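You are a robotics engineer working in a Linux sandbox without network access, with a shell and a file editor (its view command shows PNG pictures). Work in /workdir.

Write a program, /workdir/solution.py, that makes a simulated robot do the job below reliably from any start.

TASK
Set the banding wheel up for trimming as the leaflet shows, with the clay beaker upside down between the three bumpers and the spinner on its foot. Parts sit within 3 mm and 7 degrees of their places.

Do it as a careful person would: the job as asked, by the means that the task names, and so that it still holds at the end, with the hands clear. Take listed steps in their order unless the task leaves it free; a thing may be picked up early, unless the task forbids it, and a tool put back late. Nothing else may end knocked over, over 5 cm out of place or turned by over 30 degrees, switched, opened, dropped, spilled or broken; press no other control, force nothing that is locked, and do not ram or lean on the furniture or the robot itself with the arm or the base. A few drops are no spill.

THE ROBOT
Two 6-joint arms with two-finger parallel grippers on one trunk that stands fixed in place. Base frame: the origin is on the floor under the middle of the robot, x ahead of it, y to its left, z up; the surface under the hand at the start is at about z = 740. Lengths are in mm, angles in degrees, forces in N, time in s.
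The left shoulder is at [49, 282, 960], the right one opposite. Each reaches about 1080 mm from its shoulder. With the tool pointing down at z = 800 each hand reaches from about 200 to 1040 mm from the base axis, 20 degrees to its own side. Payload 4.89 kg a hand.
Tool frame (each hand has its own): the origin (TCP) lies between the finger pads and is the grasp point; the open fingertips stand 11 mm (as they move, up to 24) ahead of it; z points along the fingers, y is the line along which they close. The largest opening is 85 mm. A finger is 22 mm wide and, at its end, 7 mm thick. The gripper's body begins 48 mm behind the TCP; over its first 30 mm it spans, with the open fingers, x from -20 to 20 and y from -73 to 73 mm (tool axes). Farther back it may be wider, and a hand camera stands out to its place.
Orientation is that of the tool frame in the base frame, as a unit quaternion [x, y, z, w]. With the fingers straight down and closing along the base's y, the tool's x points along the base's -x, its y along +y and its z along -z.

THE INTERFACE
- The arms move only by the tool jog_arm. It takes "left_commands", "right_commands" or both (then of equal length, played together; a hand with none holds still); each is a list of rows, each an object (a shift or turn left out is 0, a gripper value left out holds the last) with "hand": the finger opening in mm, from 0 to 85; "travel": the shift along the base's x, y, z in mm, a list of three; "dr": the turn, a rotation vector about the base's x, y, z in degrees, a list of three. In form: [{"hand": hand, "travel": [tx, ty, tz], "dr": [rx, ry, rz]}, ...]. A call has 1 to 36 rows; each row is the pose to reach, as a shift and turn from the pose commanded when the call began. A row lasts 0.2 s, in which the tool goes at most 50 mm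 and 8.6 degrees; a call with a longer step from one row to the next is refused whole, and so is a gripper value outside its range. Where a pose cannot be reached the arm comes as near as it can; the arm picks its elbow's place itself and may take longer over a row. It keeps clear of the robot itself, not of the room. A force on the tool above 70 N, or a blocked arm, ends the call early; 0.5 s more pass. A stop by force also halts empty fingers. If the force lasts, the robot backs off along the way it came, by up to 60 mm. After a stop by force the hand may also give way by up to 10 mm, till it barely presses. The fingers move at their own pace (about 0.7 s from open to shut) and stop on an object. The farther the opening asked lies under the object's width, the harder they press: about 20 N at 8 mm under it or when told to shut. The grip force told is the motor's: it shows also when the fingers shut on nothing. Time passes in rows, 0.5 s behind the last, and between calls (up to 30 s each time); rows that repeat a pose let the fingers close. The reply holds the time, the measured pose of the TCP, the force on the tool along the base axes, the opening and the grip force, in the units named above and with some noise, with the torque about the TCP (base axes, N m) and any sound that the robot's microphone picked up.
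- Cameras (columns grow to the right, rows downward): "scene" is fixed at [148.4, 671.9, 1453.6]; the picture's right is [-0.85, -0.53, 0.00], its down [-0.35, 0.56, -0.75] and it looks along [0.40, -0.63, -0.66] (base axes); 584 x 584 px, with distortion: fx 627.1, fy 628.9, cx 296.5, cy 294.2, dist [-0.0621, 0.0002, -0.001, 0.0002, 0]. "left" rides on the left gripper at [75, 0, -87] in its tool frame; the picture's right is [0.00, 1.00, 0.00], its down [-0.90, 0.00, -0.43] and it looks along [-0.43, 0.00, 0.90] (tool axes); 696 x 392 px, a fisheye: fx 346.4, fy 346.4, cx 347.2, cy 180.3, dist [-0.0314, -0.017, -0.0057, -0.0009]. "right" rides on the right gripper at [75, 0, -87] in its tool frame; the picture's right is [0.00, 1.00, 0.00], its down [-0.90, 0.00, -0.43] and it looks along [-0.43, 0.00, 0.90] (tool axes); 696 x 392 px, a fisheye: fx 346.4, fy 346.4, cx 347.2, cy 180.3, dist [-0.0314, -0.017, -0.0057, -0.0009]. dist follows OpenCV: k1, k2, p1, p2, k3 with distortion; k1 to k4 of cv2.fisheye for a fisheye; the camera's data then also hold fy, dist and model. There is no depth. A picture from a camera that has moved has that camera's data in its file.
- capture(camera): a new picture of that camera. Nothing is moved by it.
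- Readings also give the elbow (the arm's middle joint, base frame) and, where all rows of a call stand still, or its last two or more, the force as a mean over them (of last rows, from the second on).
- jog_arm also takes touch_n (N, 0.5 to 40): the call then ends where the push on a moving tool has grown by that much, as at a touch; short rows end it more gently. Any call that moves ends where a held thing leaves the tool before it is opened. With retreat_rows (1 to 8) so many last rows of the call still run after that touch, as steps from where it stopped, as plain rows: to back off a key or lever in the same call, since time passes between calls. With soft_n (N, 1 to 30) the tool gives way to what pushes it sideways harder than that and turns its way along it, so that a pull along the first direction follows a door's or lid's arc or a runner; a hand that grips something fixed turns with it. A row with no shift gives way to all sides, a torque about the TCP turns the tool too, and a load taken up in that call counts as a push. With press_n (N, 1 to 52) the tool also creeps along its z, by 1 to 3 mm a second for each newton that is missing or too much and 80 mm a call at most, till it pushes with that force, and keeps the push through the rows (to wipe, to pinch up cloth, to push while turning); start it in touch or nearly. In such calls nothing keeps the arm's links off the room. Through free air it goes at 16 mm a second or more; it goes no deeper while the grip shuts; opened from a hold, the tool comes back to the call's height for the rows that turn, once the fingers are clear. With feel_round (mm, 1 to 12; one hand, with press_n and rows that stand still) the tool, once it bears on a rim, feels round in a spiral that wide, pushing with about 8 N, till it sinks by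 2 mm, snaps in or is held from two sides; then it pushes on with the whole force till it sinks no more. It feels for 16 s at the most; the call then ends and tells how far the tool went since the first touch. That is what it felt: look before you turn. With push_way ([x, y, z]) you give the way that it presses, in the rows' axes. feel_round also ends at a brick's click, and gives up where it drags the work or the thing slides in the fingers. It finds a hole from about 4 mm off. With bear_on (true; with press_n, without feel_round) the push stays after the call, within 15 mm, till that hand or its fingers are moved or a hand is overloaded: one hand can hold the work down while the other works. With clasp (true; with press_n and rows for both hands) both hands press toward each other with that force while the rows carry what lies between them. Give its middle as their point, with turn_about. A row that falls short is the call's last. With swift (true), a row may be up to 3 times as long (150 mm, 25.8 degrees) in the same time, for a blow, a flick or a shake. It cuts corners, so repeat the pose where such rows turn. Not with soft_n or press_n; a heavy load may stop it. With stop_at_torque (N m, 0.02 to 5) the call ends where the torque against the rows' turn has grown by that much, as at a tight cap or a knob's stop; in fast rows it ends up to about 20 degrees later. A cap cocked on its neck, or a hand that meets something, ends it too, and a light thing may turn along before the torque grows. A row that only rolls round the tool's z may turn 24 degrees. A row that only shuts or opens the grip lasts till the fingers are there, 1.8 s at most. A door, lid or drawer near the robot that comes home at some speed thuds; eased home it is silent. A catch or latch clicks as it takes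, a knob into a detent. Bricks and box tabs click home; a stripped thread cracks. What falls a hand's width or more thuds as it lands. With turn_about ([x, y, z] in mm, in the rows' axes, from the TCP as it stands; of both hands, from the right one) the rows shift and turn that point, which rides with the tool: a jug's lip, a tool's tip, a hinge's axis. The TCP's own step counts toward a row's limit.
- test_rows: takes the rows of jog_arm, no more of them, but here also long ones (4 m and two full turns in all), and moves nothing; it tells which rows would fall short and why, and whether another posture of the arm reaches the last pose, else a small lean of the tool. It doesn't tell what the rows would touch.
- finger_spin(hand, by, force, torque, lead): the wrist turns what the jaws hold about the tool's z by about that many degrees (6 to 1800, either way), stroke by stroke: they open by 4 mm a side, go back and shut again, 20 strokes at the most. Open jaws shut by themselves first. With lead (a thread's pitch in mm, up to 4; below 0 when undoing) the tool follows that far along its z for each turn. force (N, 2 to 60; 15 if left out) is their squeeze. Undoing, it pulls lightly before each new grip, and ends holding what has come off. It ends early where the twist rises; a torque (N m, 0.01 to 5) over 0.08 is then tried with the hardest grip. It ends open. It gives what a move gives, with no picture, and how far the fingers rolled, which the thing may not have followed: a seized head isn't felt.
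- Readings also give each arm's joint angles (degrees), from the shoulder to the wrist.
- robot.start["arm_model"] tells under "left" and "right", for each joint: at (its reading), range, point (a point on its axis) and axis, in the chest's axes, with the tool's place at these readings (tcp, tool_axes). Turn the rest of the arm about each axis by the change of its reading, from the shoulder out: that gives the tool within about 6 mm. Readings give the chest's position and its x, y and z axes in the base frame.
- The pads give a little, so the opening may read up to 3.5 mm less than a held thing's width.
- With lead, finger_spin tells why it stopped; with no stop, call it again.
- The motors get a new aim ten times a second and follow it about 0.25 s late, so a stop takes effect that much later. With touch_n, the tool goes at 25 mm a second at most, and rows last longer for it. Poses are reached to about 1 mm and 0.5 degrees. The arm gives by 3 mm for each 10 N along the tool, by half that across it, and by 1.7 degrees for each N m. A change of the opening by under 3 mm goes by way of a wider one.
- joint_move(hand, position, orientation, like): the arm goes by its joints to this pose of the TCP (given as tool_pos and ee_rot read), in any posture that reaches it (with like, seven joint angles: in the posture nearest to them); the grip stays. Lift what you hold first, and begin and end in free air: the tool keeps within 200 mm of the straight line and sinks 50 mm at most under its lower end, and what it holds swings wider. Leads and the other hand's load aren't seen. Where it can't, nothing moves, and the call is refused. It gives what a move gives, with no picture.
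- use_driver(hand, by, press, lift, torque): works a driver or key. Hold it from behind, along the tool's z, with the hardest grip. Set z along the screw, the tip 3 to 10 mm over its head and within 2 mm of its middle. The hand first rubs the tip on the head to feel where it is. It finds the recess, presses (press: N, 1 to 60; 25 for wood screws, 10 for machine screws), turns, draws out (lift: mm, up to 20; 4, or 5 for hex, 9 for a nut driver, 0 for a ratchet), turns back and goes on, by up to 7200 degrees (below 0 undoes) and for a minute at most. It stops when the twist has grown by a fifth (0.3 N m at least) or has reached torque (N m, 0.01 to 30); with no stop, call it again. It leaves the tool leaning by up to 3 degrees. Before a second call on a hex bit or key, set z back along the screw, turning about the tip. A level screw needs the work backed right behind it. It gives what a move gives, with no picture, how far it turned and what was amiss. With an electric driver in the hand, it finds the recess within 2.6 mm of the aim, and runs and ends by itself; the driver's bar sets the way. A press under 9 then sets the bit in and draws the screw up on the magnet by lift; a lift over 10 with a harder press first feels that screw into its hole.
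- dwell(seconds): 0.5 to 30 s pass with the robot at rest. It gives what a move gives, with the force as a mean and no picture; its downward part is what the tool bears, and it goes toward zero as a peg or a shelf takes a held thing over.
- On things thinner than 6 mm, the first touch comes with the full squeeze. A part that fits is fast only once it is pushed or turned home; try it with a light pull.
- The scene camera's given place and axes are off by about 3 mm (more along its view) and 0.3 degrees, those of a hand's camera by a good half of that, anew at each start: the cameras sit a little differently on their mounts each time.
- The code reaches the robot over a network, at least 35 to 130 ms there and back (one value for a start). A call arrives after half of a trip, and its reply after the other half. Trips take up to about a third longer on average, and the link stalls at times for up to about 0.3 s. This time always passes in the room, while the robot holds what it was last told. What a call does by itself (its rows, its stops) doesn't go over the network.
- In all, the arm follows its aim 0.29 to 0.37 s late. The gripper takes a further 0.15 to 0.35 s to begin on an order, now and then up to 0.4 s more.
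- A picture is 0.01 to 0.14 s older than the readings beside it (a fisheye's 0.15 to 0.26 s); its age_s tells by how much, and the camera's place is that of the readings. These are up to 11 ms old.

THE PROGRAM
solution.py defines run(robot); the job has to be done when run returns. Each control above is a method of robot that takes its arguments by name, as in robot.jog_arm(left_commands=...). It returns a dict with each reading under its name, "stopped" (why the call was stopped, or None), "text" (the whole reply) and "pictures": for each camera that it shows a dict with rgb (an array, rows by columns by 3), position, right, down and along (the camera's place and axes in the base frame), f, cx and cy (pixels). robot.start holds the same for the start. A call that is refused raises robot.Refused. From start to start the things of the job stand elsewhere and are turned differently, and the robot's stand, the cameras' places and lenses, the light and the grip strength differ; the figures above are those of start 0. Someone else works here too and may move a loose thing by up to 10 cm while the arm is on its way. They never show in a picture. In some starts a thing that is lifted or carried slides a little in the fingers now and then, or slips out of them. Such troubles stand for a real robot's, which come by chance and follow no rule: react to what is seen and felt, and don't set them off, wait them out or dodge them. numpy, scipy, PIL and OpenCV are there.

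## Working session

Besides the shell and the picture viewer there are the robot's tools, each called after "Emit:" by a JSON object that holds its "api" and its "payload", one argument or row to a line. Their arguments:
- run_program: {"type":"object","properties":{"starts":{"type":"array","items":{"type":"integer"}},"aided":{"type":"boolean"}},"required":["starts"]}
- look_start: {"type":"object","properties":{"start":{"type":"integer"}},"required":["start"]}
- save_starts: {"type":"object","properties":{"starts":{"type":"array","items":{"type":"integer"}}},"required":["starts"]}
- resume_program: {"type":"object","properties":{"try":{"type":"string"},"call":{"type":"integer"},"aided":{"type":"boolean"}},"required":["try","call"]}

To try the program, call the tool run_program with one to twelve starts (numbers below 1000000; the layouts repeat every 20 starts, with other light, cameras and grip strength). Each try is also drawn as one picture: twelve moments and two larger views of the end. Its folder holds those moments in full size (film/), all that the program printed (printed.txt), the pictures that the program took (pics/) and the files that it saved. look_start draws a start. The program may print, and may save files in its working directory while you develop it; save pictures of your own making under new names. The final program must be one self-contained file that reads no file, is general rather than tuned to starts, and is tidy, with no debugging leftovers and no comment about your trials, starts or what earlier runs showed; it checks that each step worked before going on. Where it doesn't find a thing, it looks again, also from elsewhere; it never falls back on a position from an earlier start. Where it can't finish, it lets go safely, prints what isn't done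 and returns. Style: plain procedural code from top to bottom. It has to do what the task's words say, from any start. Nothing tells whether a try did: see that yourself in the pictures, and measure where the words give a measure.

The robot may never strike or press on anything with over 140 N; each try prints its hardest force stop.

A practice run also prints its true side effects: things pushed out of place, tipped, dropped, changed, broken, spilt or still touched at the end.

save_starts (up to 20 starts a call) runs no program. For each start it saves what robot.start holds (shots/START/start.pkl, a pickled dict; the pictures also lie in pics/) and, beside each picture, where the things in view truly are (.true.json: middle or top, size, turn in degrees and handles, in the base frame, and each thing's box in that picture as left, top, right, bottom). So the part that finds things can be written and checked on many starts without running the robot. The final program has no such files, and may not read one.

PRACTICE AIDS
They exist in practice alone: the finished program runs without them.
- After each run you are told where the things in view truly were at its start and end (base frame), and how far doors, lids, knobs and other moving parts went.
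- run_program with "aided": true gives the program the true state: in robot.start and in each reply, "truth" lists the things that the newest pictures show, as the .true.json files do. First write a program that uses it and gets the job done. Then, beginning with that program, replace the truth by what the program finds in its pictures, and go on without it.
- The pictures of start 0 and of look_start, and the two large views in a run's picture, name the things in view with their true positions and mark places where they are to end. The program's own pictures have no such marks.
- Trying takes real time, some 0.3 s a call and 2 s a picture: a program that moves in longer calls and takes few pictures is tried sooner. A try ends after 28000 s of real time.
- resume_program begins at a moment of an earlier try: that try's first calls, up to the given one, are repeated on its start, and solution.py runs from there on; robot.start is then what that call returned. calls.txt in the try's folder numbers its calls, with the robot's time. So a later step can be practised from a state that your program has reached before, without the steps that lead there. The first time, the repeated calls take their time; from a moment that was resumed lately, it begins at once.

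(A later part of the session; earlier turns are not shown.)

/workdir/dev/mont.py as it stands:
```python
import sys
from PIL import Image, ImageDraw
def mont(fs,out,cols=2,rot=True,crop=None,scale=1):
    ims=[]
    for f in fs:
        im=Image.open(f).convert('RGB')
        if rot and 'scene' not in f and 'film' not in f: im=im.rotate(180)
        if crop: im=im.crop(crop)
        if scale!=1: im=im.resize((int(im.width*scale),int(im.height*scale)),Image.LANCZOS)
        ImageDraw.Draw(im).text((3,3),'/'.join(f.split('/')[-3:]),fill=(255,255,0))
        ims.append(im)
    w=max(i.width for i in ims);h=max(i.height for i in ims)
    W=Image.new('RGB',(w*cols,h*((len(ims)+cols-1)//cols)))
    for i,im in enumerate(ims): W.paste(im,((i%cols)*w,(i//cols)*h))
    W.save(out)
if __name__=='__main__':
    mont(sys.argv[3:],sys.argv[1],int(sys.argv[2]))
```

Emit:
{"api": "run_program", "payload": {
  "starts": [0,3,6,9,14,15,16,17,18,19],
  "aided": true
}}

```text
start 0: the program ran to its end; ended at 103 s after 69 calls; force stops 0; side effects: none; picture: runs/010_start0/film.png
truly, at the start (base frame, mm): wheel stand middle [563.0, -33.0, 781.0], turned -97.0 degrees; splash pan middle [358.0, 119.0, 768.0], turned -179.0 degrees; thrust bearing middle [689.0, -409.0, 746.0], turned -60.0 degrees; banding wheel head middle [343.0, -128.0, 756.0], turned 168.0 degrees; wheel bat middle [476.0, -400.0, 763.0], turned -73.0 degrees; bat pin middle [690.0, -180.0, 758.0], turned -90.0 degrees; centring post middle [784.0, -266.0, 761.0], turned 36.0 degrees; rubber bumper middle [729.0, -16.0, 748.0], turned -137.0 degrees; bat pin middle [704.0, -65.0, 752.0], turned 172.0 degrees; centring post middle [821.0, -316.0, 761.0], turned 159.0 degrees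; rubber bumper middle [743.0, 319.0, 748.0], turned 149.0 degrees; bat pin middle [690.0, -250.0, 758.0], turned -90.0 degrees; centring post middle [739.0, -129.0, 761.0], turned -66.0 degrees; rubber bumper middle [624.0, 326.0, 748.0], turned -88.0 degrees; clay beaker middle [558.0, 367.0, 773.0], turned -77.0 degrees; trimming spinner middle [568.0, 267.0, 747.0], turned -132.0 degrees
truly, at the end (base frame, mm): wheel stand middle [563.0, -33.0, 781.0], turned -97.0 degrees; splash pan middle [358.0, 119.0, 768.0], turned -179.0 degrees; thrust bearing middle [689.0, -409.0, 746.0], turned -60.0 degrees; banding wheel head middle [343.0, -128.0, 756.0], turned 168.0 degrees; wheel bat middle [476.0, -400.0, 763.0], turned -73.0 degrees; bat pin middle [690.0, -180.0, 758.0], turned -90.0 degrees; rubber bumper middle [729.0, -16.0, 748.0], turned -137.0 degrees; bat pin middle [704.0, -65.0, 752.0], turned 172.0 degrees; rubber bumper middle [743.0, 319.0, 748.0], turned 149.0 degrees; bat pin middle [690.0, -250.0, 758.0], turned -90.0 degrees; centring post middle [739.0, -129.0, 761.0], turned -66.0 degrees; rubber bumper middle [624.0, 326.0, 748.0], turned -88.0 degrees; clay beaker middle [558.0, 367.0, 773.0], turned -77.0 degrees; trimming spinner middle [568.0, 267.0, 747.0], turned -132.0 degrees
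205.2149806022644

start 3: the program ran to its end; ended at 103 s after 69 calls; force stops 0; side effects: none; picture: runs/010_start3/film.png
truly, at the start (base frame, mm): wheel stand middle [572.0, -35.0, 781.0], turned -107.0 degrees; splash pan middle [586.0, 173.0, 768.0], turned -89.0 degrees; thrust bearing middle [807.0, -310.0, 761.0], turned -180.0 degrees; banding wheel head middle [544.0, -235.0, 756.0], turned 71.0 degrees; wheel bat middle [614.0, -463.0, 763.0], turned -82.0 degrees; bat pin middle [726.0, -99.0, 752.0], turned -8.0 degrees; centring post middle [866.0, -361.0, 761.0], turned 149.0 degrees; rubber bumper middle [754.0, 40.0, 748.0], turned 33.0 degrees; bat pin middle [770.0, -228.0, 758.0], turned -91.0 degrees; centring post middle [799.0, -44.0, 761.0], turned -158.0 degrees; rubber bumper middle [833.0, 213.0, 748.0], turned -113.0 degrees; bat pin middle [769.0, -263.0, 758.0], turned -91.0 degrees; centring post middle [835.0, -142.0, 761.0], turned -172.0 degrees; rubber bumper middle [840.0, 289.0, 748.0], turned -110.0 degrees; clay beaker middle [538.0, 381.0, 773.0], turned -102.0 degrees; trimming spinner middle [641.0, 346.0, 747.0], turned -143.0 degrees
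truly, at the end (base frame, mm): wheel stand middle [572.0, -35.0, 781.0], turned -107.0 degrees; splash pan middle [586.0, 173.0, 768.0], turned -89.0 degrees; thrust bearing middle [807.0, -310.0, 761.0], turned -180.0 degrees; banding wheel head middle [544.0, -235.0, 756.0], turned 71.0 degrees; wheel bat middle [614.0, -463.0, 763.0], turned -82.0 degrees; bat pin middle [726.0, -99.0, 752.0], turned -8.0 degrees; centring post middle [866.0, -361.0, 761.0], turned 149.0 degrees; rubber bumper middle [754.0, 40.0, 748.0], turned 33.0 degrees; bat pin middle [770.0, -228.0, 758.0], turned -91.0 degrees; centring post middle [799.0, -44.0, 761.0], turned -158.0 degrees; rubber bumper middle [833.0, 213.0, 748.0], turned -113.0 degrees; bat pin middle [769.0, -263.0, 758.0], turned -91.0 degrees; centring post middle [835.0, -142.0, 761.0], turned -172.0 degrees; rubber bumper middle [840.0, 289.0, 748.0], turned -110.0 degrees; clay beaker middle [576.0, 341.0, 773.0], turned -103.0 degrees; trimming spinner middle [641.0, 346.0, 747.0], turned -143.0 degrees
203.73638653755188

start 6: the program ran to its end; ended at 99 s after 69 calls; force stops 0; side effects: none; picture: runs/010_start6/film.png
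truly, at the start (base frame, mm): wheel stand middle [509.0, -137.0, 781.0], turned -174.0 degrees; splash pan middle [513.0, 75.0, 768.0], turned -91.0 degrees; thrust bearing middle [672.0, -149.0, 746.0], turned -65.0 degrees; banding wheel head middle [428.0, -326.0, 756.0], turned -28.0 degrees; wheel bat middle [495.0, -542.0, 763.0], turned -92.0 degrees; bat pin middle [605.0, -170.0, 752.0], turned -153.0 degrees; centring post middle [692.0, -87.0, 761.0], turned -42.0 degrees; rubber bumper middle [656.0, 43.0, 748.0], turned -163.0 degrees; bat pin middle [709.0, -329.0, 758.0], turned -94.0 degrees; centring post middle [752.0, -221.0, 761.0], turned 16.0 degrees; rubber bumper middle [720.0, 166.0, 748.0], turned -123.0 degrees; bat pin middle [707.0, -364.0, 758.0], turned -94.0 degrees; centring post middle [842.0, -379.0, 761.0], turned -94.0 degrees; rubber bumper middle [668.0, 306.0, 748.0], turned -123.0 degrees; clay beaker middle [460.0, 301.0, 773.0], turned 26.0 degrees; trimming spinner middle [585.0, 257.0, 747.0], turned -101.0 degrees
truly, at the end (base frame, mm): wheel stand middle [509.0, -137.0, 781.0], turned -174.0 degrees; splash pan middle [513.0, 75.0, 768.0], turned -91.0 degrees; thrust bearing middle [672.0, -149.0, 746.0], turned -65.0 degrees; banding wheel head middle [428.0, -326.0, 756.0], turned -28.0 degrees; wheel bat middle [495.0, -542.0, 763.0], turned -92.0 degrees; bat pin middle [605.0, -170.0, 752.0], turned -153.0 degrees; centring post middle [692.0, -87.0, 761.0], turned -42.0 degrees; rubber bumper middle [656.0, 43.0, 748.0], turned -163.0 degrees; bat pin middle [709.0, -329.0, 758.0], turned -94.0 degrees; centring post middle [752.0, -221.0, 761.0], turned 16.0 degrees; rubber bumper middle [720.0,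 166.0, 748.0], turned -123.0 degrees; bat pin middle [707.0, -364.0, 758.0], turned -94.0 degrees; centring post middle [842.0, -379.0, 761.0], turned -94.0 degrees; rubber bumper middle [668.0, 306.0, 748.0], turned -123.0 degrees; clay beaker middle [460.0, 301.0, 773.0], turned 26.0 degrees; trimming spinner middle [585.0, 257.0, 747.0], turned -101.0 degrees
202.60973167419434

start 9: the program ran to its end; ended at 105 s after 69 calls; force stops 0; side effects: none; picture: runs/010_start9/film.png
truly, at the start (base frame, mm): wheel stand middle [597.0, 24.0, 781.0], turned 1.0 degrees; splash pan middle [440.0, 218.0, 768.0], turned 90.0 degrees; thrust bearing middle [721.0, -158.0, 761.0], turned -97.0 degrees; banding wheel head middle [489.0, -188.0, 756.0], turned 116.0 degrees; wheel bat middle [559.0, -437.0, 763.0], turned -83.0 degrees; bat pin middle [685.0, -28.0, 752.0], turned -175.0 degrees; centring post middle [490.0, 26.0, 761.0], turned -121.0 degrees; rubber bumper middle [678.0, 141.0, 748.0], turned -145.0 degrees; bat pin middle [664.0, -152.0, 758.0], turned -93.0 degrees; centring post middle [474.0, -55.0, 761.0], turned 160.0 degrees; rubber bumper middle [781.0, 388.0, 748.0], turned -108.0 degrees; bat pin middle [662.0, -186.0, 758.0], turned -93.0 degrees; centring post middle [788.0, -242.0, 761.0], turned -66.0 degrees; rubber bumper middle [708.0, 419.0, 748.0], turned -84.0 degrees; clay beaker middle [617.0, 311.0, 773.0], turned -128.0 degrees; trimming spinner middle [693.0, 281.0, 747.0], turned -78.0 degrees
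truly, at the end (base frame, mm): wheel stand middle [597.0, 24.0, 781.0], turned 1.0 degrees; splash pan middle [440.0, 218.0, 768.0], turned 90.0 degrees; thrust bearing middle [721.0, -158.0, 761.0], turned -97.0 degrees; banding wheel head middle [489.0, -188.0, 756.0], turned 116.0 degrees; wheel bat middle [559.0, -437.0, 763.0], turned -83.0 degrees; bat pin middle [685.0, -28.0, 752.0], turned -175.0 degrees; centring post middle [490.0, 26.0, 761.0], turned -121.0 degrees; rubber bumper middle [678.0, 141.0, 748.0], turned -145.0 degrees; bat pin middle [664.0, -152.0, 758.0], turned -93.0 degrees; centring post middle [474.0, -55.0, 761.0], turned 160.0 degrees; rubber bumper middle [781.0, 388.0, 748.0], turned -108.0 degrees; bat pin middle [662.0, -186.0, 758.0], turned -93.0 degrees; centring post middle [788.0, -242.0, 761.0], turned -66.0 degrees; rubber bumper middle [708.0, 419.0, 748.0], turned -84.0 degrees; clay beaker middle [617.0, 311.0, 773.0], turned -128.0 degrees; trimming spinner middle [693.0, 281.0, 747.0], turned -78.0 degrees
197.33406710624695

start 14: the program ran to its end; ended at 103 s after 69 calls; force stops 0; side effects: none; picture: runs/010_start14/film.png
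truly, at the start (base frame, mm): wheel stand middle [496.0, -18.0, 781.0], turned -158.0 degrees; splash pan middle [563.0, 197.0, 768.0], turned -88.0 degrees; thrust bearing middle [758.0, -8.0, 746.0], turned -132.0 degrees; banding wheel head middle [492.0, -249.0, 756.0], turned 75.0 degrees; wheel bat middle [608.0, -475.0, 763.0], turned -109.0 degrees; bat pin middle [664.0, -71.0, 746.0], turned -175.0 degrees; centring post middle [616.0, -306.0, 761.0], turned -106.0 degrees; rubber bumper middle [727.0, 188.0, 748.0], turned 9.0 degrees; bat pin middle [683.0, -164.0, 758.0], turned -87.0 degrees; centring post middle [616.0, 66.0, 761.0], turned 132.0 degrees; rubber bumper middle [702.0, 255.0, 748.0], turned -96.0 degrees; bat pin middle [685.0, -199.0, 758.0], turned -87.0 degrees; centring post middle [686.0, -59.0, 761.0], turned 107.0 degrees; rubber bumper middle [561.0, 429.0, 748.0], turned -84.0 degrees; clay beaker middle [530.0, 357.0, 773.0], turned -109.0 degrees; trimming spinner middle [622.0, 337.0, 747.0], turned -89.0 degrees
truly, at the end (base frame, mm): wheel stand middle [496.0, -18.0, 781.0], turned -158.0 degrees; splash pan middle [563.0, 197.0, 768.0], turned -88.0 degrees; thrust bearing middle [758.0, -8.0, 746.0], turned -132.0 degrees; banding wheel head middle [492.0, -249.0, 756.0], turned 75.0 degrees; wheel bat middle [608.0, -475.0, 763.0], turned -109.0 degrees; bat pin middle [664.0, -71.0, 746.0], turned -175.0 degrees; centring post middle [616.0, -306.0, 761.0], turned -106.0 degrees; rubber bumper middle [727.0, 188.0, 748.0], turned 9.0 degrees; bat pin middle [683.0, -164.0, 758.0], turned -87.0 degrees; centring post middle [616.0, 66.0, 761.0], turned 132.0 degrees; rubber bumper middle [702.0, 255.0, 748.0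], turned -96.0 degrees; bat pin middle [685.0, -199.0, 758.0], turned -87.0 degrees; centring post middle [686.0, -59.0, 761.0], turned 107.0 degrees; rubber bumper middle [561.0, 429.0, 748.0], turned -84.0 degrees; clay beaker middle [530.0, 357.0, 773.0], turned -109.0 degrees; trimming spinner middle [622.0, 337.0, 747.0], turned -89.0 degrees
207.39171028137207

start 15: the program ran to its end; ended at 98 s after 69 calls; force stops 0; side effects: none; picture: runs/010_start15/film.png
truly, at the start (base frame, mm): wheel stand middle [601.0, -18.0, 781.0], turned -126.0 degrees; splash pan middle [627.0, 200.0, 768.0], turned -87.0 degrees; thrust bearing middle [659.0, -299.0, 746.0], turned 31.0 degrees; banding wheel head middle [528.0, -253.0, 756.0], turned 172.0 degrees; wheel bat middle [614.0, -474.0, 763.0], turned -127.0 degrees; bat pin middle [744.0, -170.0, 758.0], turned -86.0 degrees; centring post middle [640.0, -215.0, 761.0], turned -106.0 degrees; rubber bumper middle [729.0, -23.0, 748.0], turned -155.0 degrees; bat pin middle [757.0, -114.0, 746.0], turned 5.0 degrees; centring post middle [767.0, 112.0, 761.0], turned 133.0 degrees; rubber bumper middle [905.0, 290.0, 748.0], turned -61.0 degrees; bat pin middle [748.0, -240.0, 758.0], turned -86.0 degrees; centring post middle [639.0, -152.0, 761.0], turned -99.0 degrees; rubber bumper middle [714.0, 405.0, 748.0], turned -39.0 degrees; clay beaker middle [545.0, 386.0, 773.0], turned -117.0 degrees; trimming spinner middle [779.0, 260.0, 747.0], turned -126.0 degrees
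truly, at the end (base frame, mm): wheel stand middle [601.0, -18.0, 781.0], turned -126.0 degrees; splash pan middle [627.0, 200.0, 768.0], turned -87.0 degrees; thrust bearing middle [659.0, -299.0, 746.0], turned 31.0 degrees; banding wheel head middle [528.0, -253.0, 756.0], turned 172.0 degrees; wheel bat middle [614.0, -474.0, 763.0], turned -127.0 degrees; bat pin middle [744.0, -170.0, 758.0], turned -86.0 degrees; centring post middle [640.0, -215.0, 761.0], turned -106.0 degrees; rubber bumper middle [729.0, -23.0, 748.0], turned -155.0 degrees; bat pin middle [757.0, -114.0, 746.0], turned 5.0 degrees; centring post middle [767.0, 112.0, 761.0], turned 133.0 degrees; rubber bumper middle [905.0, 290.0, 748.0], turned -61.0 degrees; bat pin middle [748.0, -240.0, 758.0], turned -86.0 degrees; centring post middle [639.0, -152.0, 761.0], turned -99.0 degrees; rubber bumper middle [714.0, 405.0, 748.0], turned -39.0 degrees; clay beaker middle [545.0, 386.0, 773.0], turned -117.0 degrees; trimming spinner middle [779.0, 260.0, 747.0], turned -126.0 degrees
201.80710124969482

start 16: the program ran to its end; ended at 107 s after 67 calls; force stops 0; side effects: none; picture: runs/010_start16/film.png
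truly, at the start (base frame, mm): wheel stand middle [633.0, 55.0, 781.0], turned -90.0 degrees; splash pan middle [498.0, 280.0, 768.0], turned 81.0 degrees; thrust bearing middle [795.0, -277.0, 746.0], turned -159.0 degrees; banding wheel head middle [596.0, -142.0, 756.0], turned -68.0 degrees; wheel bat middle [598.0, -357.0, 763.0], turned -72.0 degrees; bat pin middle [794.0, 60.0, 752.0], turned 124.0 degrees; centring post middle [747.0, -289.0, 761.0], turned 165.0 degrees; rubber bumper middle [665.0, 236.0, 748.0], turned -70.0 degrees; bat pin middle [740.0, -115.0, 758.0], turned -90.0 degrees; centring post middle [753.0, -366.0, 761.0], turned -6.0 degrees; rubber bumper middle [782.0, 450.0, 748.0], turned -23.0 degrees; bat pin middle [740.0, -150.0, 758.0], turned -90.0 degrees; centring post middle [927.0, -230.0, 761.0], turned -174.0 degrees; rubber bumper middle [625.0, 446.0, 748.0], turned -64.0 degrees; clay beaker middle [522.0, 455.0, 773.0], turned 40.0 degrees; trimming spinner middle [654.0, 394.0, 747.0], turned -84.0 degrees
truly, at the end (base frame, mm): wheel stand middle [570.0, 48.0, 781.0], turned -90.0 degrees; splash pan middle [498.0, 280.0, 768.0], turned 81.0 degrees; thrust bearing middle [795.0, -277.0, 746.0], turned -159.0 degrees; banding wheel head middle [596.0, -142.0, 756.0], turned -68.0 degrees; wheel bat middle [598.0, -357.0, 763.0], turned -72.0 degrees; bat pin middle [794.0, 60.0, 752.0], turned 124.0 degrees; centring post middle [747.0, -289.0, 761.0], turned 165.0 degrees; rubber bumper middle [665.0, 236.0, 748.0], turned -70.0 degrees; bat pin middle [740.0, -115.0, 758.0], turned -90.0 degrees; centring post middle [753.0, -366.0, 761.0], turned -6.0 degrees; rubber bumper middle [782.0, 450.0, 748.0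], turned -23.0 degrees; bat pin middle [740.0, -150.0, 758.0], turned -90.0 degrees; rubber bumper middle [625.0, 446.0, 748.0], turned -64.0 degrees; clay beaker middle [522.0, 455.0, 773.0], turned 40.0 degrees; trimming spinner middle [654.0, 394.0, 747.0], turned -84.0 degrees
204.2406349182129

start 17: the program ran to its end; ended at 104 s after 69 calls; force stops 0; side effects: none; picture: runs/010_start17/film.png
truly, at the start (base frame, mm): wheel stand middle [511.0, 32.0, 781.0], turned -133.0 degrees; splash pan middle [552.0, 257.0, 768.0], turned 0.0 degrees; thrust bearing middle [735.0, -35.0, 746.0], turned 12.0 degrees; banding wheel head middle [425.0, -171.0, 756.0], turned -3.0 degrees; wheel bat middle [626.0, -395.0, 763.0], turned -103.0 degrees; bat pin middle [715.0, -101.0, 758.0], turned -95.0 degrees; centring post middle [758.0, -350.0, 761.0], turned 81.0 degrees; rubber bumper middle [765.0, 217.0, 748.0], turned 124.0 degrees; bat pin middle [712.0, -136.0, 758.0], turned -95.0 degrees; centring post middle [638.0, -10.0, 761.0], turned 135.0 degrees; rubber bumper middle [785.0, 332.0, 748.0], turned -72.0 degrees; bat pin middle [709.0, -171.0, 758.0], turned -95.0 degrees; centring post middle [673.0, -37.0, 761.0], turned -22.0 degrees; rubber bumper middle [698.0, 401.0, 748.0], turned 105.0 degrees; clay beaker middle [511.0, 421.0, 773.0], turned -159.0 degrees; trimming spinner middle [593.0, 414.0, 747.0], turned -88.0 degrees
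truly, at the end (base frame, mm): wheel stand middle [511.0, 32.0, 781.0], turned -133.0 degrees; splash pan middle [552.0, 257.0, 768.0], turned 0.0 degrees; thrust bearing middle [735.0, -35.0, 746.0], turned 12.0 degrees; banding wheel head middle [425.0, -171.0, 756.0], turned -3.0 degrees; wheel bat middle [626.0, -395.0, 763.0], turned -103.0 degrees; bat pin middle [715.0, -101.0, 758.0], turned -95.0 degrees; centring post middle [758.0, -350.0, 761.0], turned 81.0 degrees; rubber bumper middle [765.0, 217.0, 748.0], turned 124.0 degrees; bat pin middle [712.0, -136.0, 758.0], turned -95.0 degrees; centring post middle [638.0, -10.0, 761.0], turned 135.0 degrees; rubber bumper middle [785.0, 332.0, 748.0], turned -72.0 degrees; bat pin middle [709.0, -171.0, 758.0], turned -95.0 degrees; centring post middle [673.0, -37.0, 761.0], turned -22.0 degrees; rubber bumper middle [698.0, 401.0, 748.0], turned 105.0 degrees; clay beaker middle [511.0, 421.0, 773.0], turned -159.0 degrees; trimming spinner middle [593.0, 414.0, 747.0], turned -88.0 degrees
182.91008114814758

start 18: the program ran to its end; ended at 109 s after 69 calls; force stops 0; side effects: none; picture: runs/010_start18/film.png
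truly, at the start (base frame, mm): wheel stand middle [462.0, -46.0, 781.0], turned -89.0 degrees; splash pan middle [514.0, 186.0, 768.0], turned -72.0 degrees; thrust bearing middle [636.0, -236.0, 746.0], turned 30.0 degrees; banding wheel head middle [492.0, -254.0, 756.0], turned 174.0 degrees; wheel bat middle [591.0, -483.0, 763.0], turned -121.0 degrees; bat pin middle [715.0, -168.0, 758.0], turned -83.0 degrees; centring post middle [803.0, 119.0, 761.0], turned -92.0 degrees; rubber bumper middle [616.0, -68.0, 748.0], turned 151.0 degrees; bat pin middle [720.0, -202.0, 758.0], turned -83.0 degrees; centring post middle [822.0, -156.0, 761.0], turned 88.0 degrees; rubber bumper middle [839.0, 275.0, 748.0], turned -94.0 degrees; bat pin middle [724.0, -237.0, 758.0], turned -83.0 degrees; centring post middle [739.0, -106.0, 747.0], turned 17.0 degrees; rubber bumper middle [773.0, 379.0, 748.0], turned -71.0 degrees; clay beaker middle [559.0, 396.0, 773.0], turned -76.0 degrees; trimming spinner middle [629.0, 355.0, 747.0], turned -76.0 degrees
truly, at the end (base frame, mm): wheel stand middle [462.0, -46.0, 781.0], turned -89.0 degrees; splash pan middle [514.0, 186.0, 768.0], turned -72.0 degrees; thrust bearing middle [636.0, -236.0, 746.0], turned 30.0 degrees; banding wheel head middle [492.0, -254.0, 756.0], turned 174.0 degrees; wheel bat middle [591.0, -483.0, 763.0], turned -121.0 degrees; bat pin middle [715.0, -168.0, 758.0], turned -83.0 degrees; centring post middle [803.0, 119.0, 761.0], turned -92.0 degrees; rubber bumper middle [616.0, -68.0, 748.0], turned 151.0 degrees; bat pin middle [720.0, -202.0, 758.0], turned -83.0 degrees; centring post middle [822.0, -156.0, 761.0], turned 88.0 degrees; rubber bumper middle [839.0, 275.0,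 748.0], turned -94.0 degrees; bat pin middle [724.0, -237.0, 758.0], turned -83.0 degrees; centring post middle [739.0, -106.0, 747.0], turned 17.0 degrees; rubber bumper middle [773.0, 379.0, 748.0], turned -71.0 degrees; clay beaker middle [559.0, 396.0, 773.0], turned -76.0 degrees; trimming spinner middle [629.0, 355.0, 747.0], turned -76.0 degrees
194.1161470413208

start 19: the program ran to its end; ended at 104 s after 69 calls; force stops 0; side effects: none; picture: runs/010_start19/film.png
truly, at the start (base frame, mm): wheel stand middle [789.0, 33.0, 781.0], turned -85.0 degrees; splash pan middle [531.0, 229.0, 768.0], turned -70.0 degrees; thrust bearing middle [788.0, -412.0, 746.0], turned -23.0 degrees; banding wheel head middle [582.0, -151.0, 756.0], turned -42.0 degrees; wheel bat middle [675.0, -390.0, 763.0], turned -90.0 degrees; bat pin middle [801.0, -136.0, 758.0], turned -93.0 degrees; centring post middle [675.0, 58.0, 761.0], turned 163.0 degrees; rubber bumper middle [726.0, 290.0, 748.0], turned 154.0 degrees; bat pin middle [799.0, -171.0, 758.0], turned -93.0 degrees; centring post middle [852.0, -67.0, 761.0], turned -104.0 degrees; rubber bumper middle [797.0, 244.0, 748.0], turned -50.0 degrees; bat pin middle [797.0, -206.0, 758.0], turned -93.0 degrees; centring post middle [557.0, -358.0, 761.0], turned 20.0 degrees; rubber bumper middle [810.0, 307.0, 748.0], turned -126.0 degrees; clay beaker middle [535.0, 419.0, 773.0], turned -91.0 degrees; trimming spinner middle [706.0, 415.0, 747.0], turned -94.0 degrees
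truly, at the end (base frame, mm): wheel stand middle [789.0, 33.0, 781.0], turned -85.0 degrees; splash pan middle [531.0, 229.0, 768.0], turned -70.0 degrees; thrust bearing middle [788.0, -412.0, 746.0], turned -23.0 degrees; banding wheel head middle [582.0, -151.0, 756.0], turned -42.0 degrees; wheel bat middle [675.0, -390.0, 763.0], turned -90.0 degrees; bat pin middle [801.0, -136.0, 758.0], turned -93.0 degrees; centring post middle [675.0, 58.0, 761.0], turned 163.0 degrees; rubber bumper middle [726.0, 290.0, 748.0], turned 154.0 degrees; centring post middle [852.0, -67.0, 761.0], turned -104.0 degrees; rubber bumper middle [797.0, 244.0, 748.0], turned -50.0 degrees; centring post middle [557.0, -358.0, 761.0], turned 20.0 degrees; rubber bumper middle [810.0, 307.0, 748.0], turned -126.0 degrees; clay beaker middle [535.0, 419.0, 773.0], turned -91.0 degrees; trimming spinner middle [706.0, 415.0, 747.0], turned -94.0 degrees; bat rest middle [675.0, -390.0, 749.0], turned -90.0 degrees
195.4850001335144
```

```bash
cd /workdir
python3 dev/mont.py /tmp/a.png 3 $(ls runs/009_start7/pics/*right.png | sed -n '2,10p') $(ls runs/009_start7/pics/*left.png | sed -n '2,4p')
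```

```text
(no output)
```

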